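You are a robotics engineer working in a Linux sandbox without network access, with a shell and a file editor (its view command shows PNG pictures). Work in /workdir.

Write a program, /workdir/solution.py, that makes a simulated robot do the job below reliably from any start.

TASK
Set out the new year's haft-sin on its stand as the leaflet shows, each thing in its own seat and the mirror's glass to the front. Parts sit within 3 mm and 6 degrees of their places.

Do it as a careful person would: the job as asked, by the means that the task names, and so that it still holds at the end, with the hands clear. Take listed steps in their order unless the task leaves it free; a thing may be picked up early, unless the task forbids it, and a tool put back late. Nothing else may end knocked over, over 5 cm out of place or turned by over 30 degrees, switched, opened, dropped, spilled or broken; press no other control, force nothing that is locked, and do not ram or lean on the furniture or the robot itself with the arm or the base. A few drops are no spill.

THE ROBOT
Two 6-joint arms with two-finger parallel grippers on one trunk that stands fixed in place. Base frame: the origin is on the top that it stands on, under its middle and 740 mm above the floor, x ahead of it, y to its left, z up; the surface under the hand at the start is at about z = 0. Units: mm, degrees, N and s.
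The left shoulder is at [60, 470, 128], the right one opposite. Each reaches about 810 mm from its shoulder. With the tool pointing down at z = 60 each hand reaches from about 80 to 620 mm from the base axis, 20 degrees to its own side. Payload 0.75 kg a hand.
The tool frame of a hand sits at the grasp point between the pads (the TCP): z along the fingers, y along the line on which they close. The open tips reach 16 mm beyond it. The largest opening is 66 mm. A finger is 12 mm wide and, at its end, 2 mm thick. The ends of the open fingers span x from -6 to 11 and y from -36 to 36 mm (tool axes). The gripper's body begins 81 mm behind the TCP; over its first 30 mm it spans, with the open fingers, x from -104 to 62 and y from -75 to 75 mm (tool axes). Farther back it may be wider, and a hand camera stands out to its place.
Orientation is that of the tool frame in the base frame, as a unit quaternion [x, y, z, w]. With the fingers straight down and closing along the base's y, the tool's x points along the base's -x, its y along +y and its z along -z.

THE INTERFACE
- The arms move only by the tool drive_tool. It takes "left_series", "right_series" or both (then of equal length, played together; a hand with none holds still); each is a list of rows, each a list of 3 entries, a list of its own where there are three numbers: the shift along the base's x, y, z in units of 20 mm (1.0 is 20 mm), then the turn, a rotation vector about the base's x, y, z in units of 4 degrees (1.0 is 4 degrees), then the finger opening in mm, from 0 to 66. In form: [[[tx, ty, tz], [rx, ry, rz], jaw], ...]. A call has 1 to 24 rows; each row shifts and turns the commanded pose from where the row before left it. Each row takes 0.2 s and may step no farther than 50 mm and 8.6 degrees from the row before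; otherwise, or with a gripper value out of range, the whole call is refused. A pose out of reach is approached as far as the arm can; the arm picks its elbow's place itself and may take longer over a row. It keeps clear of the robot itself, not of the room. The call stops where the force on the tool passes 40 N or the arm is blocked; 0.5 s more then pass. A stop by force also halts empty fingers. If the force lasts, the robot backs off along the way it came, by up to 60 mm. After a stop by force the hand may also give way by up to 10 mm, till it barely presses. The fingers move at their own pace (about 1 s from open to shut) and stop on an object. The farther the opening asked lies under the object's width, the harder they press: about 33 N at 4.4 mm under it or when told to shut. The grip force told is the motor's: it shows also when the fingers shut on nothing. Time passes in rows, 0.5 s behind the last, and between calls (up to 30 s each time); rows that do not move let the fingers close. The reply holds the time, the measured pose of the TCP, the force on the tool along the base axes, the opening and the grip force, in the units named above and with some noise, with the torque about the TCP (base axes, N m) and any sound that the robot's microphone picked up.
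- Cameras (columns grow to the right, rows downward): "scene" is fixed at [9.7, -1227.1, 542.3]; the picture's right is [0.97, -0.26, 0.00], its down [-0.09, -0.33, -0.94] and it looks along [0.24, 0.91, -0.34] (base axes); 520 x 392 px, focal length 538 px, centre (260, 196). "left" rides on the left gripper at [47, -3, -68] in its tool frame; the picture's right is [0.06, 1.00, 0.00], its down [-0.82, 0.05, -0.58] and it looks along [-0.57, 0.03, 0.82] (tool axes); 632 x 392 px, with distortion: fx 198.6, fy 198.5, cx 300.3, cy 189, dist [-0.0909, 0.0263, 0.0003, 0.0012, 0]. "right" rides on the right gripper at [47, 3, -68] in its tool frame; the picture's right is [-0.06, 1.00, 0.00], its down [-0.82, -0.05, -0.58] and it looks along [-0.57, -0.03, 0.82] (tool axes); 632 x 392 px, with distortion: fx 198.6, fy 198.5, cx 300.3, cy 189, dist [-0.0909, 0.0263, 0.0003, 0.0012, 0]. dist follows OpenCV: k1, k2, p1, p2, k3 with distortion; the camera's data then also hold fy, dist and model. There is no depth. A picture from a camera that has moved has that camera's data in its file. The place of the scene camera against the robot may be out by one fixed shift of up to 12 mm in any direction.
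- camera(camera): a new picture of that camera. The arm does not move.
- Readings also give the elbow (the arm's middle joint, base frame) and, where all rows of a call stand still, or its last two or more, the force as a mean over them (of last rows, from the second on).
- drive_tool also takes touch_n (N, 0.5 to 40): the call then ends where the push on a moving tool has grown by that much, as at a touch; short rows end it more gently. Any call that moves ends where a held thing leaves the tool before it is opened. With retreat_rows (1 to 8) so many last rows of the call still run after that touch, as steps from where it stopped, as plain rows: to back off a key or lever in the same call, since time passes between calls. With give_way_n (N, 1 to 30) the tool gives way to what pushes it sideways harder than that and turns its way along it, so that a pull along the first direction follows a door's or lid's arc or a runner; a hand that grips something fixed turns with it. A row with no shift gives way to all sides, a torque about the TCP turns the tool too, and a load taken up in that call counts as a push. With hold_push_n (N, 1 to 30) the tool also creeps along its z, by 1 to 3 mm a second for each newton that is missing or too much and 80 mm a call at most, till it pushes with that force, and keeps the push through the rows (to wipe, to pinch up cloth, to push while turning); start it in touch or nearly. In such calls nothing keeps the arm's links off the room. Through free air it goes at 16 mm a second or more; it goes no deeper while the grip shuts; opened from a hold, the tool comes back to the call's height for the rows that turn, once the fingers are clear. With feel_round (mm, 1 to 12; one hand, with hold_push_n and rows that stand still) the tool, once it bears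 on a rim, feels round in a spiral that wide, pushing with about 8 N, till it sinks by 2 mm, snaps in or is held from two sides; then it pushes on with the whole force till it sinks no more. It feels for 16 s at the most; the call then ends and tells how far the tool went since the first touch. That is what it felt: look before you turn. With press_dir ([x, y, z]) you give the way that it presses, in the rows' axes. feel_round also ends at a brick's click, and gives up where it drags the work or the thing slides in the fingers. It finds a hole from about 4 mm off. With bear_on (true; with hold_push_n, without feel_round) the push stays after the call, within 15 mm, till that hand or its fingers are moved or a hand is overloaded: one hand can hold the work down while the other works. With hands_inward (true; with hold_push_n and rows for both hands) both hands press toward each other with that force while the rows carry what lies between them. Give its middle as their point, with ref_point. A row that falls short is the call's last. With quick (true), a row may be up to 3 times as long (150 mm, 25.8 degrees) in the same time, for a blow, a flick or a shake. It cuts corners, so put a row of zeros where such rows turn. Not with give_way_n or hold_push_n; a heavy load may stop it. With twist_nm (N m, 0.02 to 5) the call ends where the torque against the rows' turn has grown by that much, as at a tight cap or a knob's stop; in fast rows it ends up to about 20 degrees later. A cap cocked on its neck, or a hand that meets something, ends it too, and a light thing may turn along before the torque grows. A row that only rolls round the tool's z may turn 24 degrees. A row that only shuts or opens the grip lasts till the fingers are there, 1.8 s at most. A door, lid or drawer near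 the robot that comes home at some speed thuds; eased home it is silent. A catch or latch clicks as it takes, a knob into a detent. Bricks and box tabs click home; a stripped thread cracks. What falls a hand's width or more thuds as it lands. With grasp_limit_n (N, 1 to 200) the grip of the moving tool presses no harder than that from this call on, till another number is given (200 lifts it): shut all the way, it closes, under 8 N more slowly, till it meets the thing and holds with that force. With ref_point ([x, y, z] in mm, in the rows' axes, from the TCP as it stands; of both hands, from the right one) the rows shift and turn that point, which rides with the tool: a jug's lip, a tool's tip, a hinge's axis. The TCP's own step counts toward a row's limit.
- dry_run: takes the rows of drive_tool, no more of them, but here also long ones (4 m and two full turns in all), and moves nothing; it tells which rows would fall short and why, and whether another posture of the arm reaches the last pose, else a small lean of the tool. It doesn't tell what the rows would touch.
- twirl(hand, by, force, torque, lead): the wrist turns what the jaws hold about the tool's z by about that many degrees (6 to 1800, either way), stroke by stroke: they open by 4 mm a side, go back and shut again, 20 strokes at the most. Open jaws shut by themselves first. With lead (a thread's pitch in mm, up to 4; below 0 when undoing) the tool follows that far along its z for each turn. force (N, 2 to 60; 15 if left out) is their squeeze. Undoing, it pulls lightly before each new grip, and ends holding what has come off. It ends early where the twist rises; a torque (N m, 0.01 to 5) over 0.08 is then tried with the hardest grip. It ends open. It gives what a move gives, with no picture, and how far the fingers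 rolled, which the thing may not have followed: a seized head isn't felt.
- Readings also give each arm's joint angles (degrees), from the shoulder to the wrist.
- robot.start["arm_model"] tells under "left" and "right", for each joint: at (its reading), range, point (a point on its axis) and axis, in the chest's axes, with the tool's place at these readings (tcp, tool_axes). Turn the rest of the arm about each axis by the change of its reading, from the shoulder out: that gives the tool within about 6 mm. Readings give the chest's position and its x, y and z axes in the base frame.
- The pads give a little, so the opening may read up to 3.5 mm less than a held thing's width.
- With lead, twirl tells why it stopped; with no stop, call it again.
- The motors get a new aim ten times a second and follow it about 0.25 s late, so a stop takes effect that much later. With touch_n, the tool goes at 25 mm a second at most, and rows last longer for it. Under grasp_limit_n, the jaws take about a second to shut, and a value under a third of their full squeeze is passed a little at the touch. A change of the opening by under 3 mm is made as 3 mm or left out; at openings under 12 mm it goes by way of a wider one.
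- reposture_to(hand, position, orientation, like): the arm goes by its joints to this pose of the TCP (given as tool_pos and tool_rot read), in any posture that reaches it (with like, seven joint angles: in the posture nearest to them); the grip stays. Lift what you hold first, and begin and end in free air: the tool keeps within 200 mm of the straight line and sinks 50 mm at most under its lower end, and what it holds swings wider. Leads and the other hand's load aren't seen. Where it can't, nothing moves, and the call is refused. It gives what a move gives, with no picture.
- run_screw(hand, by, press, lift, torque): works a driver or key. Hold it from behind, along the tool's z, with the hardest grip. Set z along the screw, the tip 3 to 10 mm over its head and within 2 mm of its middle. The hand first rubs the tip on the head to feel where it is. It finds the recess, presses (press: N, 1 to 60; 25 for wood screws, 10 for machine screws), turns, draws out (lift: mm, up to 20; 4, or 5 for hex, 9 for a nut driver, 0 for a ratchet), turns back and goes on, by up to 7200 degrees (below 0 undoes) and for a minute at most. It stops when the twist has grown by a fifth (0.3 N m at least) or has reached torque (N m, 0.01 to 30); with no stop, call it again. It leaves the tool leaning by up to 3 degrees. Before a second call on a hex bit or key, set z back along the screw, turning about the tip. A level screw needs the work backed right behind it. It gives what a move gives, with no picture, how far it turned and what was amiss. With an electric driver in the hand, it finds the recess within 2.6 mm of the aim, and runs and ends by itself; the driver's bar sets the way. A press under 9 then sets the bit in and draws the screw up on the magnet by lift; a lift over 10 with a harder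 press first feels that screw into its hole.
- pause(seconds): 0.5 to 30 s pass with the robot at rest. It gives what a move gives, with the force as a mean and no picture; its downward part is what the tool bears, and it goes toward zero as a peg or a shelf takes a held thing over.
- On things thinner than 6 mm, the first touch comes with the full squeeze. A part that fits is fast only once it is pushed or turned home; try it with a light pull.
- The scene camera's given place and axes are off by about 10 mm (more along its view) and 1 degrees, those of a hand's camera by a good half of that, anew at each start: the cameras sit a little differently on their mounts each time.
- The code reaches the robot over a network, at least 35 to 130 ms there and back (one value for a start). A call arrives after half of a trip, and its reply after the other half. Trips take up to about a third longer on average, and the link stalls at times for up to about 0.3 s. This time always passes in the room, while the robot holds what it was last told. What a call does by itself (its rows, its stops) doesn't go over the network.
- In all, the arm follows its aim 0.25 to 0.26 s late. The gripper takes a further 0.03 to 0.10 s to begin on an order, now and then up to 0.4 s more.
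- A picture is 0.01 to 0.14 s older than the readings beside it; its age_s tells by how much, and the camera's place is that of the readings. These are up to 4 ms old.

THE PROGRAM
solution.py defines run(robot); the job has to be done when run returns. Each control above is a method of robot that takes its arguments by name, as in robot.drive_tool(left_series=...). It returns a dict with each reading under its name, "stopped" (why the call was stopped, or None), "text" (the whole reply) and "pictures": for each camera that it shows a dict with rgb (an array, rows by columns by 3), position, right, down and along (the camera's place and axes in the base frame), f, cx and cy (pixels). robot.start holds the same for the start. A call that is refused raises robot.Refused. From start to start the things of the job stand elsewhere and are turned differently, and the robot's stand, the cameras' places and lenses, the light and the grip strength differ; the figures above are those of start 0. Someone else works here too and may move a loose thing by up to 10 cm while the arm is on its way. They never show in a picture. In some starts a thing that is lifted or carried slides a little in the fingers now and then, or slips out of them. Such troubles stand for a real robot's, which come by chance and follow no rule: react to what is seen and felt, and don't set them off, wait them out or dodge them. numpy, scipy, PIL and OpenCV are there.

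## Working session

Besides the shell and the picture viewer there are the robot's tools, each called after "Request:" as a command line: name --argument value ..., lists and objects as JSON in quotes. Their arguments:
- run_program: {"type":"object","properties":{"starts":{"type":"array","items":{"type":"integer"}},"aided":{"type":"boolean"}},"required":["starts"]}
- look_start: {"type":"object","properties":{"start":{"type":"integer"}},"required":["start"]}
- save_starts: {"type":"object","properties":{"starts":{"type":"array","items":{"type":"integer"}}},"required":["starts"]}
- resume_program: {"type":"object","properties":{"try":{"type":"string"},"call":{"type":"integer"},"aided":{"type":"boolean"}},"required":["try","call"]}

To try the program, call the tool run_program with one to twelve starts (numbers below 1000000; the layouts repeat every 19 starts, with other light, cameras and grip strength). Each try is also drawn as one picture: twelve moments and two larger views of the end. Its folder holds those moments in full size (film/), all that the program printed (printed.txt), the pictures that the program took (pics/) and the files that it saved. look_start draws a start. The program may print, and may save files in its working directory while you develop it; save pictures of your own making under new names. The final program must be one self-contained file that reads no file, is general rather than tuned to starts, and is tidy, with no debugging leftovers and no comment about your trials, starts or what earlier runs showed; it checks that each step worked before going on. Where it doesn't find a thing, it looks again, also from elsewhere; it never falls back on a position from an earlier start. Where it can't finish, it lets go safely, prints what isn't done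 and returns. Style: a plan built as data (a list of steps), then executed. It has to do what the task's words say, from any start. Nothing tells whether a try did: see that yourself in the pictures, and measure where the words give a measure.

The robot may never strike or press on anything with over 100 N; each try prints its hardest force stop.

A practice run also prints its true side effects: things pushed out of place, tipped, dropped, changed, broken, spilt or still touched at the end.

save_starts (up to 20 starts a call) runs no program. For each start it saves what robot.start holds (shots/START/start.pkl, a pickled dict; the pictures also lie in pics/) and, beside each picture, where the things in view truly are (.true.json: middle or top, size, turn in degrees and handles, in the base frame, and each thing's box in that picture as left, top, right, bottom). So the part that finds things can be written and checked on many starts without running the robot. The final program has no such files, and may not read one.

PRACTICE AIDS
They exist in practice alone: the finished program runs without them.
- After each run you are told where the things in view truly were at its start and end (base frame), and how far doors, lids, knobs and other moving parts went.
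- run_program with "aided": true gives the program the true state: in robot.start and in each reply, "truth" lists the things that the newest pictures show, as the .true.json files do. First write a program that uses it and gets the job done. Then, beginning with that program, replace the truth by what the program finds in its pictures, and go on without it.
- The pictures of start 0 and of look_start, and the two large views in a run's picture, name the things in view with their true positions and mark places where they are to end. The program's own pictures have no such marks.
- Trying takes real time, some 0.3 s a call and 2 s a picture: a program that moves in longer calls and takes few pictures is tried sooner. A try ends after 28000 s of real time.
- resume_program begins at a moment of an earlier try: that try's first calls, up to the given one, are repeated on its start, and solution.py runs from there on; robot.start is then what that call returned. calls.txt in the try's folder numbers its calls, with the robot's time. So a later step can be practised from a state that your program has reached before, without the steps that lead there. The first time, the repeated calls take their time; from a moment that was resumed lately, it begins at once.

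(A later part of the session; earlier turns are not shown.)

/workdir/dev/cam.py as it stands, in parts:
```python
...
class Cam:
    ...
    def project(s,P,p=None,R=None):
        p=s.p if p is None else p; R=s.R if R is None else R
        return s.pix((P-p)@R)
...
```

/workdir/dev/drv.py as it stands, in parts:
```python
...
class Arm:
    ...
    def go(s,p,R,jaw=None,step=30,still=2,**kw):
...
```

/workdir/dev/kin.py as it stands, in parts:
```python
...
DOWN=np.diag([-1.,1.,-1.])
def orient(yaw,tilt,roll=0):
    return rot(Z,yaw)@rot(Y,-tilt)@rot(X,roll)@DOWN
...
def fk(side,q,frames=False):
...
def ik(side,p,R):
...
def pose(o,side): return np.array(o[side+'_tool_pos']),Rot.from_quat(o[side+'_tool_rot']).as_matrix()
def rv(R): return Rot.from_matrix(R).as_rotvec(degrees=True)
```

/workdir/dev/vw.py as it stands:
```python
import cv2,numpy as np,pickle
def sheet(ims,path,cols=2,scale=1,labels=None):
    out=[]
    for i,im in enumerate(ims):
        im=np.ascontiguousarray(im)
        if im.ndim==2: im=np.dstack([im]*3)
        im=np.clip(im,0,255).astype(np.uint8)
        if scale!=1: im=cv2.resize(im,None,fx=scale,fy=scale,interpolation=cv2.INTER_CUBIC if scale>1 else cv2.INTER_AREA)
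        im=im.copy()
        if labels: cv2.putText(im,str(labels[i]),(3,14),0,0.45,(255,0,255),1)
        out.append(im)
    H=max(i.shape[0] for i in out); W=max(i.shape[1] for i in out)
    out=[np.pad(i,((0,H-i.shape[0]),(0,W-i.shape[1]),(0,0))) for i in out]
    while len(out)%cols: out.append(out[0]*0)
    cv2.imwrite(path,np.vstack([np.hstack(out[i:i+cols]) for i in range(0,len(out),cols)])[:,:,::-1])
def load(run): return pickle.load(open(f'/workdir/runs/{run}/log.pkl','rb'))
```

View /workdir/v/a.png

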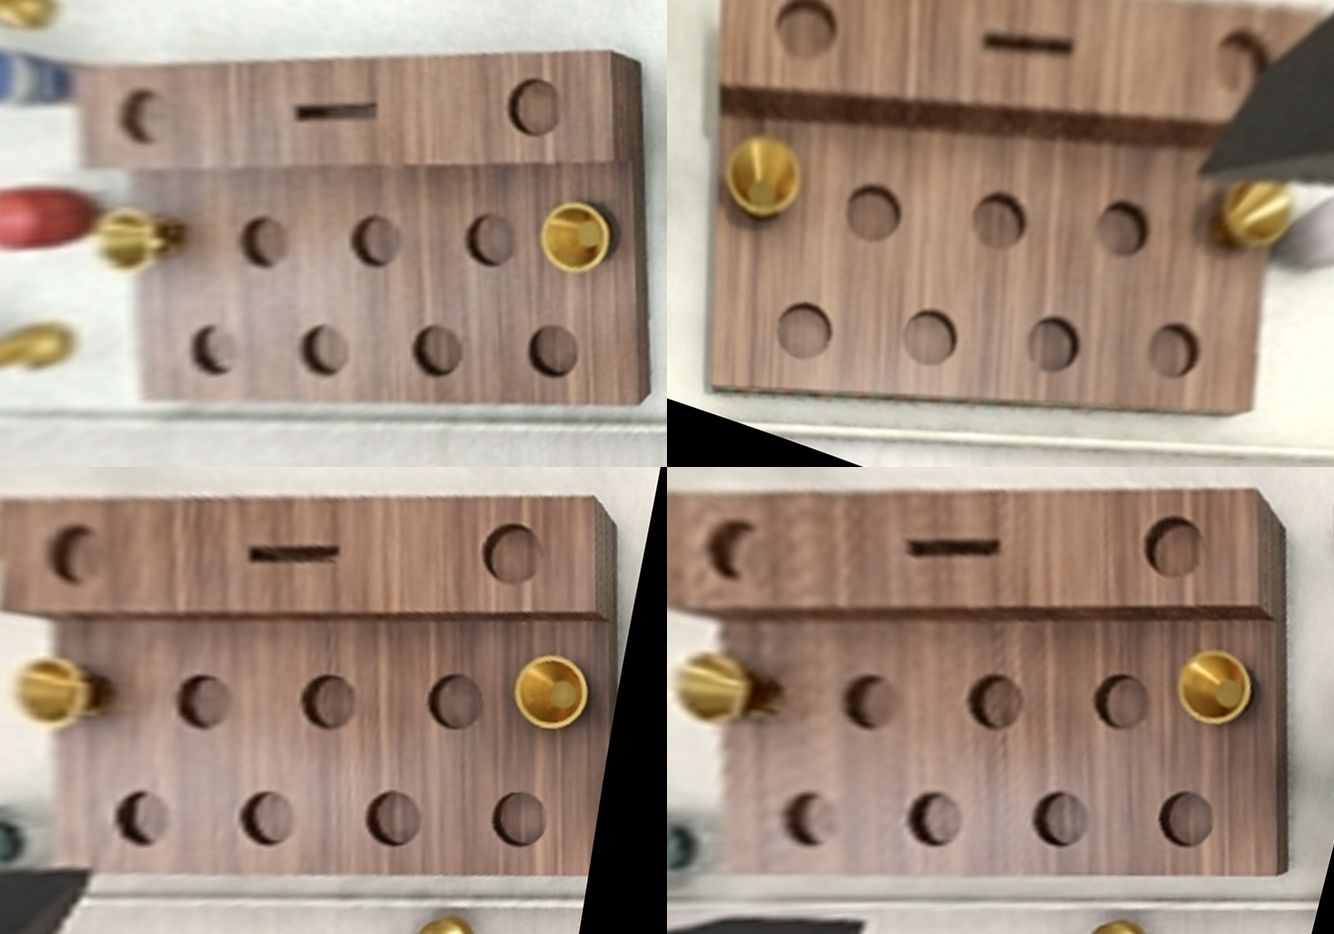

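```bash
cd /workdir/dev && cat > standfit.py <<'E'
from vw import *; from cam import *
from scipy import ndimage as ndi
G0=dict(hx=108,hy=168,z0=6,zb=23,zs=41,xs=46,xf=-74,xm=-4,sp=76,r=16,xc=78,yc=125,rc=17.5,xl=78,sl=25,sw=3.5,xe=-4,ye=142,re=19,ze=52,sp2=76)
def circle(x,y,z,r,n=24):
    a=np.arange(n)*2*np.pi/n; N=np.stack([np.cos(a),np.sin(a),0*a],1)
    return np.array([x,y,z])+r*N, np.stack([-np.sin(a),np.cos(a),0*a],1), N
def line(a,b,N,n):
    a=np.array(a,float);b=np.array(b,float);t=(np.arange(n)+.5)/n
    return a+(b-a)*t[:,None],np.tile((b-a)/np.linalg.norm(b-a),(n,1)),np.tile(np.array(N,float),(n,1))
def model(g,eye):
    """points, tangents, outward (bright side), group; eye in stand coordinates"""
    out=[];grp=[]
    def add(c,k): out.append(c); grp.append(np.full(len(c[0]),k))
    hx,hy,z0,zb,zs,xs=[g[k] for k in 'hx hy z0 zb zs xs'.split()]
    for y in (-1.5,-.5,.5,1.5): add(circle(g['xf'],y*g['sp'],zb,g['r']),0)
    for y in (-1,0,1): add(circle(g['xm'],y*g['sp2'],zb,g['r']),1)
    for y in (-1,1):
        add(circle(g['xc'],y*g['yc'],zs,g['rc']),2)
        c=circle(g['xe'],y*g['ye'],g['ze'],g['re']); add((c[0],c[1],-c[2]),3)
        add(line([g['xl']+y*g['sw'],-g['sl']+3,zs],[g['xl']+y*g['sw'],g['sl']-3,zs],[y,0,0],8),4)
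        add(line([g['xl']-1,y*g['sl'],zs],[g['xl']+1,y*g['sl'],zs],[0,y,0],2),4)
        if eye[1]*y>hy: add(line([-hx,y*hy,z0],[hx,y*hy,z0],[0,y,0],24),5)
        else:
            add(line([-hx,y*hy,zb],[xs-10,y*hy,zb],[0,y,0],16),6); add(line([xs,y*hy,zs],[hx,y*hy,zs],[0,y,0],8),7)
    add(line([-hx,-hy,zb if eye[0]>-hx else z0],[-hx,hy,zb if eye[0]>-hx else z0],[-1,0,0],36),8 if eye[0]>-hx else 9)
    add(line([hx,-hy,zs if eye[0]<hx else z0],[hx,hy,zs if eye[0]<hx else z0],[1,0,0],36),10)
    if eye[0]<xs-15:
        add(line([xs,-hy,zs],[xs,hy,zs],[1,0,0],30),11); add(line([xs,-hy+45,zb],[xs,hy-45,zb],[-1,0,0],24),12)
    return [np.concatenate([o[i] for o in out]) for i in range(3)]+[np.concatenate(grp)]
def samp(im,uv):
    sh=uv.shape[:-1]; m=uv.reshape(-1,2).astype(np.float32); n=len(m)
    return ndi.map_coordinates(im,[m[:,1],m[:,0]],order=1,mode='nearest').reshape(sh)
def normals(c,P,T,N,p,R):
    uv=c.project(P,p,R); t=c.project(P+T*.5,p,R)-uv; n=np.stack([-t[:,1],t[:,0]],1); n/=np.linalg.norm(n,axis=1,keepdims=True)+1e-9
    s=np.sign(((c.project(P+N*.5,p,R)-uv)*n).sum(1)); return uv,n*s[:,None]
def valid(c,P,uv,mask,p,R):
    Pc=(P-p)@R
    return (Pc[:,2]>20)&(np.hypot(Pc[:,0],Pc[:,1])<1.9*Pc[:,2])&(uv[:,0]>4)&(uv[:,0]<c.W-5)&(uv[:,1]>4)&(uv[:,1]<c.H-5)&(samp(mask,uv)<.5)
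def edges(L,uv,n,rng,sig):
    s=np.arange(-rng-1,rng+1.01,.5); pr=samp(L,uv[:,None]+n[:,None]*s[None,:,None]); d=pr[:,2:]-pr[:,:-2]; s=s[1:-1]
    pk=(d[:,1:-1]>=d[:,:-2])&(d[:,1:-1]>d[:,2:]); sc=np.where(pk,np.minimum(d[:,1:-1],.25)*np.exp(-s[1:-1]**2/2/sig**2),0)
    i=sc.argmax(1)+1; k=np.arange(len(i)); a,b,cc=d[k,i-1],d[k,i],d[k,i+1]
    off=s[i]+.5*np.clip(.5*(a-cc)/np.minimum(a-2*b+cc,-1e-9),-1,1)
    return off,np.where(sc.max(1)>0,b,0)
def prep(c):
    g=(c.rgb.astype(np.float32)/255)@np.array([.35,.45,.2],np.float32)
    return cv2.GaussianBlur(g,(0,0),.6)
def coarse(c,g,org,mask,p,R):
    L=np.log(prep(c)+.05); P,T,N,grp=model(g,p-org); P=P+org
    uv,n=normals(c,P,T,N,p,R)
    for sig,span,st in [(3,7,1),(1.5,1.5,.5)]:
        B=cv2.GaussianBlur(L,(0,0),sig); gy,gx=np.gradient(B); gx=gx*(1-mask)*sig; gy=gy*(1-mask)*sig
        a=np.arange(-span,span+.01,st); V=np.stack(np.meshgrid(a,a,a),-1).reshape(-1,3)
        Rs=R@Rot.from_rotvec(V,degrees=True).as_matrix()
        uv=c.pix((P[::2]-p)@Rs); u=np.rint(uv).astype(int); ins=(u[...,0]>=0)&(u[...,0]<c.W)&(u[...,1]>=0)&(u[...,1]<c.H)
        u0=u[...,0].clip(0,c.W-1); u1=u[...,1].clip(0,c.H-1)
        sc=(np.clip(gx[u1,u0]*n[::2,0]+gy[u1,u0]*n[::2,1],-.1,.15)*ins).sum(1); R=Rs[sc.argmax()]
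    return R
def measure(c,L,g,org,mask,p,R,rng):
    P,T,N,grp=model(g,p-org); P=P+org
    uv,n=normals(c,P,T,N,p,R); off,st=edges(L,uv,n,rng,rng*.6)
    ok=valid(c,P,uv,mask,p,R)&(st>.012)
    return P,uv+n*off[:,None],n,ok,np.minimum(st/.06,1),grp
def jac(c,P,n,p,R):
    uv=c.project(P,p,R); J=[]
    for k in range(6):
        e=np.zeros(6); e[k]=.01
        J.append(((c.project(P,p+e[:3],Rot.from_rotvec(e[3:],degrees=True).as_matrix()@R)-uv)*n).sum(1)/.01)
    return uv,np.stack(J,1)
def fine(c,g,org,mask,p,R,rngs=(6,6,5,4,4,3,3,2,2,2)):
    L=prep(c); p0=p.copy()
    for rng in rngs:
        P,tg,n,ok,w,grp=measure(c,L,g,org,mask,p,R,rng)
        for _ in range(2):
            uv,J=jac(c,P,n,p,R); r=((tg-uv)*n).sum(1); W=ok*w/(1+(r/(rng*.25))**2)
            H=J.T@(J*W[:,None])+np.diag([.01]*3+[.01]*3); d=np.linalg.solve(H,J.T@(W*r))
            p=p+d[:3]; R=Rot.from_rotvec(d[3:],degrees=True).as_matrix()@R
    return p,R,H,(ok&(abs(r)<.7)).sum(),ok.sum()
def fmask(pics):
    m=np.percentile(np.stack([p['rgb'].max(2) for p in pics]),60,axis=0)<105; m[:100]=0
    return cv2.dilate(cv2.morphologyEx(m.astype(np.uint8),cv2.MORPH_CLOSE,np.ones((9,9))),np.ones((11,11))).astype(np.float32)
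def draw(c,P,p,R,sc=2):
    im=cv2.resize(c.rgb,None,fx=sc,fy=sc,interpolation=cv2.INTER_CUBIC)
    for u in c.project(P[((P-p)@R)[:,2]>10],p,R):
        if abs(u).max()<2000: cv2.circle(im,tuple(int(x) for x in np.rint((u+.5)*sc-.5)),1,(0,255,0),-1)
    return im
if __name__=='__main__':
    res=[]
    for run,y0 in [('004_start0',10),('004_start1',110),('004_start4',60),('004_start9',-40)]:
        d=load(run); org=np.array([336,y0,0.])
        for side in ['left','right']:
            Ps=[l for l in d['log'] if l['kind']=='pic' and l['tag'][0]=='stand' and l['side']==side]
            mask=fmask([l['pic'] for l in Ps])
            for l in Ps:
                c=Cam(l['pic']); R=coarse(c,G0,org,mask,c.p,c.R); p,R,H,a,b=fine(c,G0,org,mask,c.p,R)
                res.append(dict(run=run,side=side,org=org,l=l,mask=mask,p=p,R=R,H=H,inl=a,n=b))
            print(run,side,[(r['inl'].item(),r['n'].item()) for r in res[-32:]][:12])
    pickle.dump(res,open('sf.pkl','wb'))
    sheet([draw(Cam(r['l']['pic']),model(G0,r['p']-r['org'])[0]+r['org'],r['p'],r['R'],1)[:260] for r in res[3::32]],'../v/a.png')
E
time python3 standfit.py
```

```text
004_start0 left [(240, 317), (159, 298), (237, 304), (220, 285), (225, 311), (208, 294), (259, 322), (235, 308), (299, 335), (290, 375), (257, 325), (292, 345)]
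004_start0 right [(248, 372), (273, 377), (240, 328), (233, 317), (182, 258), (165, 248), (279, 371), (224, 335), (285, 395), (206, 328), (206, 329), (216, 305)]
004_start1 left [(211, 282), (190, 281), (160, 291), (216, 317), (245, 360), (284, 358), (223, 336), (273, 334), (192, 285), (197, 294), (195, 289), (180, 264)]
004_start1 right [(336, 415), (150, 242), (216, 336), (225, 331), (345, 419), (253, 346), (236, 340), (315, 399), (250, 355), (183, 260), (191, 259), (240, 333)]
004_start4 left [(286, 366), (202, 294), (264, 352), (227, 334), (229, 319), (289, 368), (250, 355), (107, 220), (312, 396), (205, 336), (222, 333), (217, 317)]
004_start4 right [(271, 362), (293, 354), (288, 366), (318, 379), (176, 235), (168, 270), (259, 389), (167, 245), (304, 367), (267, 350), (296, 382), (300, 384)]
004_start9 left [(283, 363), (169, 266), (291, 356), (175, 246), (208, 297), (210, 290), (322, 380), (307, 380), (249, 333), (289, 350), (301, 364), (252, 339)]
004_start9 right [(200, 258), (164, 284), (338, 412), (178, 257), (172, 248), (149, 235), (211, 319), (196, 343), (196, 320), (155, 275), (201, 293), (259, 374)]/workdir/dev/standfit.py:55: RuntimeWarning: invalid value encountered in cast
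  uv=c.pix((P[::2]-p)@Rs); u=np.rint(uv).astype(int); ins=(u[...,0]>=0)&(u[...,0]<c.W)&(u[...,1]>=0)&(u[...,1]<c.H)

real	0m40.625s
user	0m36.205s
sys	0m4.533s
```

View /workdir/v/a.png

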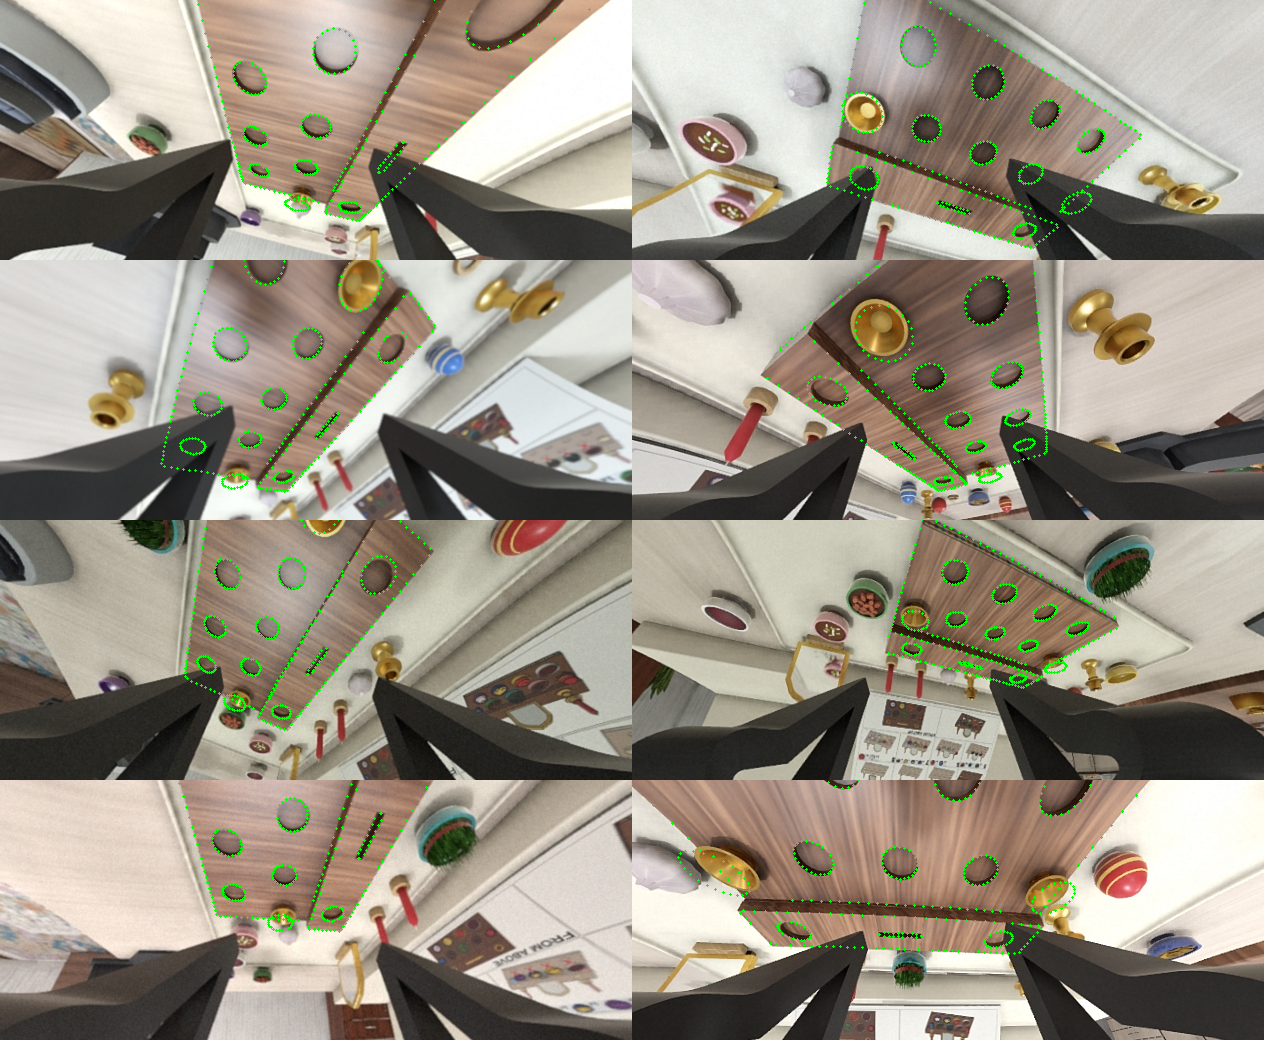

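```bash
cd /workdir/dev && cat > ba.py <<'E'
from standfit import *
import warnings; warnings.filterwarnings('ignore')
np.set_printoptions(precision=2,suppress=True,linewidth=200)
res=pickle.load(open('sf.pkl','rb'))
g=dict(G0); g['ze']=41;
keys=[k for k in g if k not in('hx','hy','z0')]+['hx']
for r in res: r['c']=Cam(r['l']['pic']); r['L']=prep(r['c'])
for it,rng in enumerate([5,4,4,3,3,2,2,2,2,2]):
    Hs=np.zeros((len(keys),)*2); bs=np.zeros(len(keys)); st={}
    for r in res:
        c=r['c']; p,R=r['p'],r['R']; org=r['org']
        P,tg,n,ok,w,grp=measure(c,r['L'],g,org,r['mask'],p,R,rng)
        uv,J=jac(c,P,n,p,R); e=((tg-uv)*n).sum(1); W=ok*w/(1+(e/(rng*.25))**2)
        Jg=[]
        for k in keys:
            g2=dict(g); g2[k]+=.01; P2=model(g2,p-org)[0]+org
            Jg.append(((c.project(P2,p,R)-uv)*n).sum(1)/.01 if len(P2)==len(P) else 0*e)
        Jg=np.stack(Jg,1); J=np.nan_to_num(J)*ok[:,None]; Jg=np.nan_to_num(Jg)*ok[:,None]; e=np.nan_to_num(e); W=np.nan_to_num(W)
        A=J.T@(J*W[:,None])+np.eye(6)*.01; B=J.T@(Jg*W[:,None]); Ai=np.linalg.inv(A); b=J.T@(W*e)
        r['sol']=(Ai,B,b); r['H']=A; r['inl']=(ok&(abs(e)<.7)).sum(); r['n']=ok.sum()
        if r['inl']>.6*r['n']:
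            Hs+=Jg.T@(Jg*W[:,None])-B.T@Ai@B; bs+=Jg.T@(W*e)-B.T@Ai@b
            for k in np.unique(grp): st.setdefault(k,[]).extend(e[ok&(grp==k)])
    dg=np.linalg.solve(Hs+np.eye(len(keys)),bs)*1.3
    for k,x in zip(keys,dg): g[k]+=x
    for r in res:
        Ai,B,b=r['sol']; d=Ai@(b-B@dg); r['p']=r['p']+d[:3]; r['R']=Rot.from_rotvec(d[3:],degrees=True).as_matrix()@r['R']
    if it in(4,9): print({k:round(float(v),2) for k,v in g.items()})
print({int(k):(round(np.median(v),2).item(),round(np.median(np.abs(v)),2).item()) for k,v in st.items()})
print(np.percentile([r['inl']/r['n'] for r in res],[0,2,5,25,50,75]))
for r in res: del r['c'],r['L']
pickle.dump((g,res),open('ba.pkl','wb'))
for r in res[::9]:
    c=Cam(r['l']['pic']); print(r['run'][4:],r['side'][0],q6(r['l']['o'],r['side']),r['p']-c.p,rv(r['R']@c.R.T),np.sqrt(np.diag(np.linalg.inv(r['H'])))*.5)
E
time python3 ba.py
```

```text
{'hx': 108.02, 'hy': 168.0, 'z0': 6.0, 'zb': 19.83, 'zs': 37.59, 'xs': 44.15, 'xf': -73.89, 'xm': -3.89, 'sp': 75.98, 'r': 16.39, 'xc': 76.16, 'yc': 122.12, 'rc': 16.41, 'xl': 76.36, 'sl': 25.36, 'sw': 4.12, 'xe': 0.14, 'ye': 142.03, 're': 20.2, 'ze': 35.74, 'sp2': 76.02}
{'hx': 108.0, 'hy': 168.0, 'z0': 6.0, 'zb': 18.07, 'zs': 35.82, 'xs': 44.13, 'xf': -73.9, 'xm': -3.91, 'sp': 75.97, 'r': 16.39, 'xc': 76.13, 'yc': 122.1, 'rc': 16.42, 'xl': 76.34, 'sl': 25.35, 'sw': 4.12, 'xe': 0.11, 'ye': 142.0, 're': 20.19, 'ze': 34.02, 'sp2': 76.01}
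{0: (-0.01, 0.12), 1: (-0.01, 0.12), 2: (-0.03, 0.14), 3: (-0.03, 0.16), 4: (-0.01, 0.12), 5: (0.05, 0.43), 6: (0.03, 0.13), 7: (-0.03, 0.1), 8: (-0.02, 0.14), 10: (0.0, 0.08), 11: (-0.01, 0.09), 12: (0.0, 0.13), 9: (0.08, 0.38)}
[0.59 0.92 0.94 0.96 0.97 0.98]
start0 l [ 41.7   3.5  95.3  20.6  58.9 -36.7] [-0.44 -0.45  0.2 ] [-3.9   2.28  2.89] [0.43 0.23 0.3  0.06 0.09 0.04]
start0 l [ 24.6  -5.6 107.   34.8  66.5 -75.3] [-0.86 -0.33  0.46] [-4.28  1.66  3.02] [0.37 0.18 0.31 0.05 0.08 0.04]
start0 l [ 67.9  25.7  72.6 -16.9  72.6  64.1] [ 2.62  1.3  -1.59] [-2.46  2.38  2.53] [0.2  0.21 0.12 0.05 0.06 0.03]
start0 l [65.8 39.9 48.  -9.2 99.1 96.8] [ 4.09  3.83 -1.07] [-1.78  2.25  1.96] [0.22 0.19 0.14 0.04 0.07 0.03]
start0 r [ 54.1  13.   75.9  14.3  67.8 -27.3] [-0.34 -5.98 -7.24] [ 2.44  2.33 -0.88] [0.66 0.46 0.42 0.1  0.12 0.07]
start0 r [ 51.9  13.4  85.   20.4  58.4 -13.1] [-1.64 -6.33 -7.26] [ 2.75  2.11 -1.35] [0.34 0.26 0.22 0.06 0.08 0.04]
start0 r [ 55.1  12.5  70.8   1.7  90.1 -10.2] [-2.52 -7.01 -7.01] [ 2.56  2.17 -0.85] [0.65 0.37 0.32 0.07 0.12 0.04]
start0 r [ 62.3   7.9 101.9  -4.4  48.2 -17.7] [ 0.02 -5.86 -7.24] [ 2.11  2.51 -1.67] [0.2  0.13 0.17 0.04 0.06 0.03]
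start1 l [ 72.7  16.8  88.5 -32.9  86.  107.3] [ 0.55 -5.83 -7.06] [-2.35 -0.76 -0.43] [0.2  0.21 0.2  0.04 0.07 0.04]
start1 l [47.5 15.  70.6 -1.9 96.3 58.5] [  0.28  -6.96 -10.56] [-1.5  -2.22  0.93] [0.57 0.44 0.16 0.08 0.12 0.03]
start1 l [ 50.6 -10.  114.2  10.4  46.1 -23.2] [-5.06 -9.94 -6.18] [-2.43 -1.69  1.47] [0.44 0.34 0.34 0.08 0.09 0.07]
start1 r [60.  18.3 84.6  4.4 54.6 -6.8] [-0.14 -4.19 -8.16] [ 0.42  0.67 -0.17] [0.24 0.14 0.16 0.04 0.07 0.03]
start1 r [ 46.3  34.7  38.3  12.  106.8  62.1] [-1.88 -0.36 -5.21] [ 0.33  0.24 -0.04] [0.67 0.32 0.38 0.07 0.13 0.03]
start1 r [53.   0.6 90.4 -2.7 65.9 20.5] [-2.76 -2.45 -8.52] [ 0.52  0.28 -0.1 ] [0.52 0.24 0.39 0.06 0.1  0.04]
start1 r [ 68.   -4.9 102.9  -3.3  52.9  -1.6] [  0.25  -3.95 -10.12] [ 0.38  0.56 -0.05] [0.4  0.26 0.43 0.06 0.08 0.05]
start4 l [63.1 45.6 35.1 -5.3 94.3 27.1] [ 1.16 -1.34 -8.15] [-4.02  3.95  3.21] [0.28 0.22 0.13 0.05 0.08 0.02]
start4 l [63.1 23.  75.8 -1.9 75.1 -3.1] [-3.23 -5.78 -9.76] [-3.71  3.89  4.57] [0.25 0.23 0.18 0.06 0.08 0.04]
start4 l [ 46.2 -10.7 103.2   3.9  70.2 -11.7] [-2.4  -7.77 -7.49] [-4.71  3.21  4.06] [0.47 0.3  0.36 0.07 0.1  0.04]
start4 r [ 53.8  -7.  103.9   6.   51.8 -31.8] [-9.47 -5.46  0.98] [ 1.02 -2.01  0.79] [0.48 0.26 0.36 0.06 0.09 0.04]
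start4 r [ 77.9  -3.7 101.2 -24.9  63.4  66. ] [-17.09   2.09   1.6 ] [ 0.96 -0.5   1.91] [0.35 0.4  0.51 0.07 0.09 0.05]
start4 r [ 45.4   3.6  93.7  18.5  67.  -39.6] [-6.54 -5.1   1.46] [ 0.9  -2.1   0.53] [0.44 0.21 0.31 0.05 0.09 0.04]
start4 r [ 79.6  32.3  48.3 -33.4  96.6  76.2] [-16.88   7.    -0.46] [ 0.8  -0.36  2.12] [0.38 0.54 0.4  0.07 0.09 0.06]
start9 l [ 83.2  24.3  70.8 -34.5  86.8  89. ] [-9.5  -7.56 -5.26] [-1.55 -0.3  -3.03] [0.18 0.28 0.22 0.04 0.05 0.04]
start9 l [ 62.1  44.1  41.1   5.3  86.7 -28.4] [-10.93  -4.71  -7.69] [-2.91 -1.49 -1.57] [0.32 0.21 0.16 0.07 0.09 0.04]
start9 l [70.1 22.3 85.6 -9.6 43.5  9.1] [-11.24  -7.97  -5.25] [-2.69 -1.65 -2.13] [0.25 0.24 0.24 0.06 0.07 0.07]
start9 r [ 66.5  20.   59.8 -19.2  94.   72.7] [ 6.86 -1.   -4.31] [ 1.48  1.31 -5.42] [0.64 0.55 0.33 0.09 0.13 0.04]
start9 r [ 59.1   9.   77.4   6.4  76.8 -19.5] [ 0.97 -0.83 -4.39] [ 0.55  3.4  -5.09] [0.66 0.48 0.39 0.09 0.13 0.05]
start9 r [ 37.2  -0.3 106.4  34.1  57.2 -61.6] [-0.24  0.85 -3.28] [ 1.03  4.77 -4.37] [0.33 0.18 0.23 0.05 0.07 0.04]
start9 r [ 69.9   2.4  92.7 -22.9  91.1 108.9] [ 7.52 -2.24 -5.68] [ 1.03  0.25 -5.86] [0.61 0.64 0.6  0.12 0.16 0.07]
real	0m42.072s
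user	0m41.073s
sys	0m1.156s
```

```bash
cd /workdir/dev && cat > kfit.py <<'E'
from standfit import *
from scipy.optimize import least_squares
np.set_printoptions(precision=2,suppress=True,linewidth=200)
g,res=pickle.load(open('ba.pkl','rb'))
dz=41.5-g['zs']
MASS=[(1,0.8),(2,0.8),(3,.3)]
def grav(side,q):
    tcp,R,fr=fk(side,q,True); sh,el,wr=fr[1][0],fr[2][0],fr[3][0]
    ms=[(1,.8,sh+(el-sh)*.7),(2,.75,el+(wr-el)*.55),(4,.15,wr+R[:,2]*40),(5,.7,wr+R[:,2]*110-R[:,0]*10)]
    return np.array([sum(m*9.81*np.cross(c-fr[j][0],-Z)@fr[j][1]/1000 for k,m,c in ms if k>=j) for j in range(6)])
D={}
for r in res:
    c=Cam(r['l']['pic']); side=r['side']; pr,Rr=pose(r['l']['o'],side)
    q=q6(r['l']['o'],side); p0,R0=fk(side,q)
    D.setdefault((r['run'],side),[]).append(dict(q=q,mp=R0.T@(c.p-p0),mR=R0.T@c.R,p=r['p']+[0,0,dz],R=r['R'],L=np.linalg.cholesky(np.linalg.inv(np.linalg.inv(r['H'])*.15+np.diag([.2**2]*3+[.05**2]*3))).T,tau=grav(side,q),cq=ik(side,r['l']['cp'],r['l']['cR']),good=r['inl']>.85*r['n']))
for k,v in D.items():
    prev=None
    for s in v:
        s['dir']=np.sign(s['q']-prev) if prev is not None else np.zeros(6); prev=s['q']
def pred(side,s,x,use):
    dq=x[:6].copy()
    if 'g' in use: dq+=x[15:21]*s['tau']
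    if 'b' in use: dq+=x[21:27]*np.tanh(s['tau']/.03)
    if 'd' in use: dq+=x[27:33]*s['dir']
    if 's' in use: dq+=x[33:39]*s['q']/100
    p,R=fk(side,s['q']+dq)
    return p+R@(s['mp']+x[6:9])+x[12:15]*('o' in use),R@Rot.from_rotvec(x[9:12],degrees=True).as_matrix()@s['mR']
if __name__=='__main__':
  for use in ['','o','og','ob','od','ogb','ogbd','ogbds']:
    print('==',use)
    for (run,side),v in D.items():
        v=[s for s in v if s['good']]
        def E(x): 
            return np.array([np.r_[(pr:=pred(side,s,x,use))[0]-s['p'],rv(pr[1]@s['R'].T)] for s in v])
        def f(x): return np.r_[np.concatenate([s['L']@e for s,e in zip(v,E(x))]),x*.2]
        x=least_squares(f,np.zeros(39),max_nfev=6).x; e=E(x)
        print(run[9:],side[0],'rms',np.sqrt((e**2).mean(0)),*(('q',x[:6],'m',x[6:12],'o',x[12:15],'\n     g',x[15:21],'b',x[21:27],'d',x[27:33]) if use in('ogbd',) else ()))
E
time python3 kfit.py
```

```text
== 
0 l rms [0.71 0.75 1.   0.08 0.12 0.06]
0 r rms [0.95 1.25 1.11 0.13 0.14 0.05]
1 l rms [0.92 1.16 0.93 0.13 0.18 0.06]
1 r rms [0.29 0.28 0.32 0.05 0.05 0.04]
4 l rms [1.19 1.58 1.46 0.13 0.22 0.07]
4 r rms [0.88 1.03 0.81 0.12 0.16 0.05]
9 l rms [0.76 1.56 1.29 0.19 0.17 0.07]
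9 r rms [0.78 0.8  0.55 0.15 0.14 0.07]
== o
0 l rms [0.33 0.27 0.37 0.05 0.1  0.04]
0 r rms [0.44 0.27 0.25 0.06 0.07 0.04]
1 l rms [0.35 0.33 0.33 0.06 0.08 0.04]
1 r rms [0.21 0.23 0.28 0.04 0.05 0.04]
4 l rms [0.77 0.48 0.62 0.1  0.15 0.06]
4 r rms [0.31 0.19 0.31 0.04 0.07 0.04]
9 l rms [0.4  0.52 0.53 0.09 0.1  0.04]
9 r rms [0.35 0.32 0.4  0.08 0.08 0.04]
== og
0 l rms [0.3  0.26 0.37 0.05 0.08 0.03]
0 r rms [0.41 0.27 0.23 0.05 0.06 0.04]
1 l rms [0.36 0.33 0.32 0.06 0.08 0.04]
1 r rms [0.22 0.22 0.27 0.04 0.04 0.04]
4 l rms [0.69 0.39 0.61 0.09 0.13 0.05]
4 r rms [0.31 0.19 0.3  0.04 0.07 0.04]
9 l rms [0.34 0.51 0.54 0.09 0.09 0.04]
9 r rms [0.3  0.32 0.39 0.08 0.07 0.04]
== ob
0 l rms [0.34 0.27 0.37 0.05 0.08 0.04]
0 r rms [0.44 0.26 0.25 0.06 0.07 0.04]
1 l rms [0.36 0.33 0.33 0.06 0.08 0.04]
1 r rms [0.22 0.23 0.28 0.04 0.04 0.03]
4 l rms [0.75 0.48 0.62 0.09 0.15 0.06]
4 r rms [0.31 0.2  0.3  0.04 0.07 0.04]
9 l rms [0.4  0.52 0.53 0.09 0.1  0.04]
9 r rms [0.34 0.32 0.41 0.08 0.08 0.04]
== od
0 l rms [0.33 0.26 0.34 0.05 0.1  0.04]
0 r rms [0.44 0.27 0.25 0.05 0.07 0.04]
1 l rms [0.35 0.32 0.32 0.06 0.08 0.04]
1 r rms [0.22 0.23 0.27 0.04 0.05 0.03]
4 l rms [0.69 0.43 0.59 0.09 0.13 0.06]
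4 r rms [0.31 0.19 0.3  0.04 0.06 0.04]
9 l rms [0.39 0.49 0.52 0.09 0.1  0.04]
9 r rms [0.33 0.32 0.4  0.08 0.08 0.04]
== ogb
0 l rms [0.31 0.26 0.37 0.05 0.08 0.03]
0 r rms [0.41 0.27 0.23 0.05 0.06 0.04]
1 l rms [0.36 0.33 0.32 0.06 0.08 0.04]
1 r rms [0.22 0.22 0.27 0.04 0.05 0.04]
4 l rms [0.48 0.55 0.63 0.1  0.13 0.05]
4 r rms [0.31 0.19 0.3  0.04 0.07 0.04]
9 l rms [0.34 0.51 0.54 0.09 0.09 0.04]
9 r rms [0.3  0.32 0.39 0.08 0.07 0.04]
== ogbd
0 l rms [0.31 0.25 0.34 0.05 0.07 0.03] q [-1.07 -0.02 -0.1   3.6  -0.39 -0.34] m [-3.58 -1.32 -1.39  0.02 -0.65 -1.5 ] o [-1.57  4.11 -1.12] 
     g [-0.   -0.01  0.   -0.34 -0.28  0.17] b [ 0.   -0.02 -0.1  -0.01 -0.01 -0.  ] d [ 0.01  0.01 -0.   -0.01 -0.01 -0.02]
0 r rms [0.41 0.27 0.24 0.05 0.06 0.04] q [-0.65  0.27 -0.23  2.41 -0.45  4.09] m [ 5.41 -8.06 -0.95 -0.77 -0.09 -3.5 ] o [-5.02 -3.73 -1.71] 
     g [ 0.   -0.02 -0.09 -0.2  -0.09  0.12] b [ 0.    0.27 -0.23  0.01 -0.   -0.01] d [-0.    0.   -0.    0.01 -0.01  0.01]
1 l rms [0.35 0.32 0.32 0.06 0.08 0.04] q [ 0.03 -0.1   0.01 -0.07 -2.65 -1.62] m [-3.67 -5.18  4.91 -0.37 -0.29 -2.67] o [-7.23 -0.09  0.55] 
     g [ 0.   -0.    0.04  0.02 -0.08 -0.53] b [-0.   -0.1   0.01 -0.01  0.   -0.  ] d [ 0.01 -0.   -0.01 -0.   -0.01 -0.01]
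1 r rms [0.22 0.22 0.27 0.04 0.05 0.04] q [-0.2  -0.05 -0.02  0.58  0.28  1.  ] m [ 3.43 -0.63  0.28 -0.21 -0.27 -1.08] o [ 1.48 -0.51 -1.5 ] 
     g [-0.   -0.    0.03 -0.17 -0.09 -0.07] b [ 0.   -0.05 -0.02  0.01 -0.01  0.04] d [ 0.   -0.01 -0.01 -0.   -0.01  0.  ]
4 l rms [0.63 0.38 0.58 0.09 0.12 0.06] q [-1.22 -0.03 -0.44  4.72 -1.15 -5.86] m [-5.81 -4.95  7.42  0.13  0.48 -8.56] o [-5.53  5.49 -1.06] 
     g [ 0.   -0.02  0.1  -0.28 -0.53  0.85] b [ 0.   -0.03 -0.44  0.01  0.01 -0.12] d [ 0.    0.01  0.03  0.    0.03 -0.01]
4 r rms [0.31 0.19 0.29 0.04 0.07 0.04] q [ 0.04  0.05  0.05 -0.14 -2.07 -0.01] m [  4.66   1.9  -11.62   0.17   0.24  -1.23] o [-7.85 -0.09 -1.17] 
     g [-0.    0.01 -0.05 -0.05  0.05  0.19] b [ 0.    0.05  0.05  0.    0.01 -0.  ] d [-0.   -0.    0.   -0.02  0.   -0.01]
9 l rms [0.34 0.48 0.52 0.09 0.09 0.04] q [ 0.24  0.04 -0.1  -0.07 -2.49 -0.57] m [ 0.71 -3.11  3.25  0.03 -0.21  1.02] o [-9.93  2.4  -0.14] 
     g [-0.   -0.02 -0.04 -0.19 -0.28 -0.03] b [ 0.    0.04 -0.1   0.02  0.    0.04] d [ 0.01  0.02  0.01  0.01  0.01 -0.02]
9 r rms [0.29 0.32 0.39 0.08 0.07 0.04] q [-0.41 -0.21  0.53  1.53  1.21 -1.94] m [-3.31  4.62 -1.38 -0.08 -0.16  7.15] o [ 6.   -0.23 -3.22] 
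     g [ 0.    0.   -0.23 -0.25 -0.21  0.07] b [ 0.   -0.21  0.53  0.01  0.    0.02] d [-0.   -0.01 -0.    0.01 -0.    0.01]
== ogbds
0 l rms [0.3  0.22 0.34 0.05 0.07 0.03]
0 r rms [0.4  0.27 0.23 0.05 0.06 0.04]
1 l rms [0.36 0.32 0.31 0.06 0.08 0.03]
1 r rms [0.22 0.21 0.27 0.04 0.04 0.03]
4 l rms [0.57 0.36 0.54 0.09 0.12 0.06]
4 r rms [0.3  0.19 0.28 0.04 0.06 0.04]
9 l rms [0.38 0.43 0.49 0.09 0.09 0.04]
9 r rms [0.28 0.31 0.38 0.08 0.07 0.03]
real	1m12.973s
user	1m12.808s
sys	0m0.284s
```

```bash
cd /workdir/dev && cat > trk.py <<'E'
from kfit import *
for (run,side),v in D.items():
    v=v[1:]
    e=np.array([s['q']-s['cq'] for s in v]); dr=np.array([s['dir'] for s in v]); tau=np.array([s['tau'] for s in v])
    out=[]
    for j in range(6):
        A=np.stack([np.ones(len(v)),dr[:,j],tau[:,j]],1); x=np.linalg.lstsq(A,e[:,j],rcond=1e-3)[0]
        out.append('%5.2f %5.2f %5.2f|%4.2f '%(*x,(e[:,j]-A@x).std()))
    print(run[9:],side[0],' '.join(out))
v=D[('004_start0','right')]
for a,b in zip(v[:14],v[1:]): print(b['q']-a['q'],b['q']-b['cq'],b['tau'][1:5])
E
python3 trk.py
```

```text
0 l -0.10  0.03  0.00|0.44  -0.63 -0.41  0.08|0.51   7.34 -0.36 -1.90|0.58   0.63  0.23 -1.28|0.72   0.38 -0.32  1.42|0.92  -0.56 -0.26 13.89|0.57 
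0 r -0.28 -0.10  0.00|0.27  -0.46 -0.53  0.09|0.45   0.89 -0.55 -0.04|0.66   0.83 -0.11 -1.28|0.59  -0.06 -0.02  0.37|0.67  -0.61 -0.10  0.43|0.54 
1 l  0.17 -0.05  0.00|0.39  -1.04 -0.57  0.27|0.34  -2.89 -0.05  0.67|0.58   0.44 -0.16 -2.79|0.54   0.31  0.23  0.42|0.43  -0.15 -0.19 21.44|0.44 
1 r -0.09 -0.04  0.00|0.28   0.36 -0.59  0.06|0.61  -1.60 -0.47  0.36|0.94   0.83 -0.19 -2.43|0.61  -0.28  0.07  2.28|0.66  -0.52 -0.15 18.72|0.41 
4 l -0.18 -0.03  0.00|0.37   0.19 -0.34 -0.00|0.61   5.13 -0.25 -1.38|0.63   0.75 -0.24 -2.86|0.62   0.16 -0.02  2.48|0.67  -0.37 -0.21 14.79|0.47 
4 r -0.24 -0.07  0.00|0.32  -0.49 -0.49  0.11|0.54   2.90 -0.26 -0.67|0.82   0.79  0.02 -1.83|0.68  -0.29 -0.04  1.31|0.75  -0.55 -0.11 24.19|0.49 
9 l  0.02 -0.06  0.00|0.21   0.41 -0.53  0.01|0.70  -7.44 -0.58  2.01|0.81  -0.40  0.01 -1.42|0.40   0.70 -0.23 -2.94|0.70  -0.08 -0.11  4.52|0.28 
9 r -0.18  0.07  0.00|0.46  -0.28 -0.51  0.02|0.42  -0.68 -0.32  0.54|0.64   0.35 -0.06 -3.14|0.49  -0.46  0.13  0.17|0.57  -0.41 -0.00 -28.11|0.50 
[ -0.6 -18.4  31.   -6.3 -17.7   5.2] [-0.04  0.48  0.69  0.98 -0.56 -0.82] [6.91 3.95 0.17 0.24]
[-5.9 12.2 -4.1 12.3  5.5  1.1] [ 0.07 -0.83  2.06  0.24 -0.94 -0.4 ] [7.88 3.77 0.   0.06]
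[ 0.7 -5.6  3.9 -5.9  0.8  1.5] [-0.18  0.68  0.31  0.56 -0.4  -0.37] [7.39 3.78 0.09 0.07]
[ -5.6  -9.5   7.   18.1 -20.2 -58.6] [-0.24  1.49 -0.75  1.25  1.05 -0.29] [ 6.76  4.09 -0.21  0.37]
[  2.3   0.4  10.6   1.2 -12.1  -0.5] [-0.72 -0.2   0.07  1.21  0.75 -1.15] [ 6.77  4.06 -0.2   0.37]
[-24.7 -15.7  11.4  17.3  14.5 -28.5] [-0.53  1.09 -0.49  0.96  1.33 -0.15] [ 4.96  3.95 -0.45  0.19]
[ 24.9  24.9 -25.6 -30.7   4.8  67.4] [-0.43 -0.86  2.1   1.2  -0.87 -1.09] [ 7.53  3.91 -0.01  0.21]
[ -3.2  -8.3   4.9  -2.9  12.2 -44.4] [-0.25  1.33 -0.83  1.11  1.03 -0.36] [ 6.59  3.79 -0.03  0.08]
[ -4.3  26.2 -42.5  13.2  14.9 119.4] [ 0.56 -1.    2.5  -0.91 -0.97 -0.08] [ 8.73  3.63 -0.1   0.05]
[  5.1 -34.8  71.9 -12.2 -65.3 -79.8] [-0.32  0.57  0.49  1.08 -0.14 -0.93] [5.81 3.91 0.01 0.48]
[ -5.4   3.1  -6.3  18.5  12.9 -42.3] [-0.26 -0.21  0.92  1.49  0.61 -1.08] [ 6.1   3.87 -0.21  0.32]
[ 11.1  15.9 -25.6 -12.    8.2  26.8] [-0.47 -0.34  1.61  1.44 -0.32 -1.49] [ 7.85  4.04 -0.09  0.37]
[ -8.  -11.3  10.3  13.7   0.5  -3.9] [-0.19  1.07  0.04  1.1   0.09 -0.72] [ 6.77  4.06 -0.24  0.35]
[  9.1   0.  -10.9 -27.7  27.4   0.8] [-0.56  0.14  0.78  1.31  0.19 -0.32] [6.58 3.87 0.09 0.16]
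```

```bash
cd /workdir && cat > solution.py <<'E'
import sys; sys.path.insert(0,'/workdir/dev')
from drv import *
def run(robot):
    s='left'; rec=[]
    a=Arm(robot,s)
    def play(qs,tag,still=0):
        rows=[]
        for q in qs:
            p,R=fk(s,q); rows.append([list((p-a.p)/20),list(rv(R@a.R.T)/4),66]); a.p,a.R=p,R
        rows+=[[[0,0,0],[0,0,0],66]]*still
        o=robot.drive_tool(left_series=rows); rec.append((tag,qs[-1].copy(),o))
    for k,(p,R) in enumerate([([300,350,200],orient(-20,0)),([420,40,220],orient(-40,20))]):
        o=robot.reposture_to(hand=s,position=p,orientation=list(Rot.from_matrix(R).as_quat()))
        if k==0:
            print(o['text'][:300]); Arm(robot,'right').go([300,-400,260],DOWN)
        a.p,a.R=np.array(p,float),R; q0=ik(s,p,R); rec.append(('rep',q0,o))
        for i in range(2): rec.append(('pause',q0,robot.pause(seconds=2)))
        for d in list(np.arange(.25,2.6,.25))+list(np.arange(2.25,-2.6,-.25))+list(np.arange(-2.25,0.1,.25)):
            play([q0+d],'ramp')
        for i in range(2): rec.append(('pause',q0,robot.pause(seconds=2)))
        rng=np.random.default_rng(k)
        for i in range(6):
            q1=q0+rng.normal(size=6)*2
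            play([q1]*1,'jump',still=2)
            amp=[2,1.7,1.4,1.1,.8,.5,.2]
            play([q1+x*(-1)**n for n,x in enumerate(amp) for _ in range(1+i%2)]+[q1],'dith',still=1)
    pickle.dump(rec,open('rec.pkl','wb'))
E
```

```text
(no output)
```

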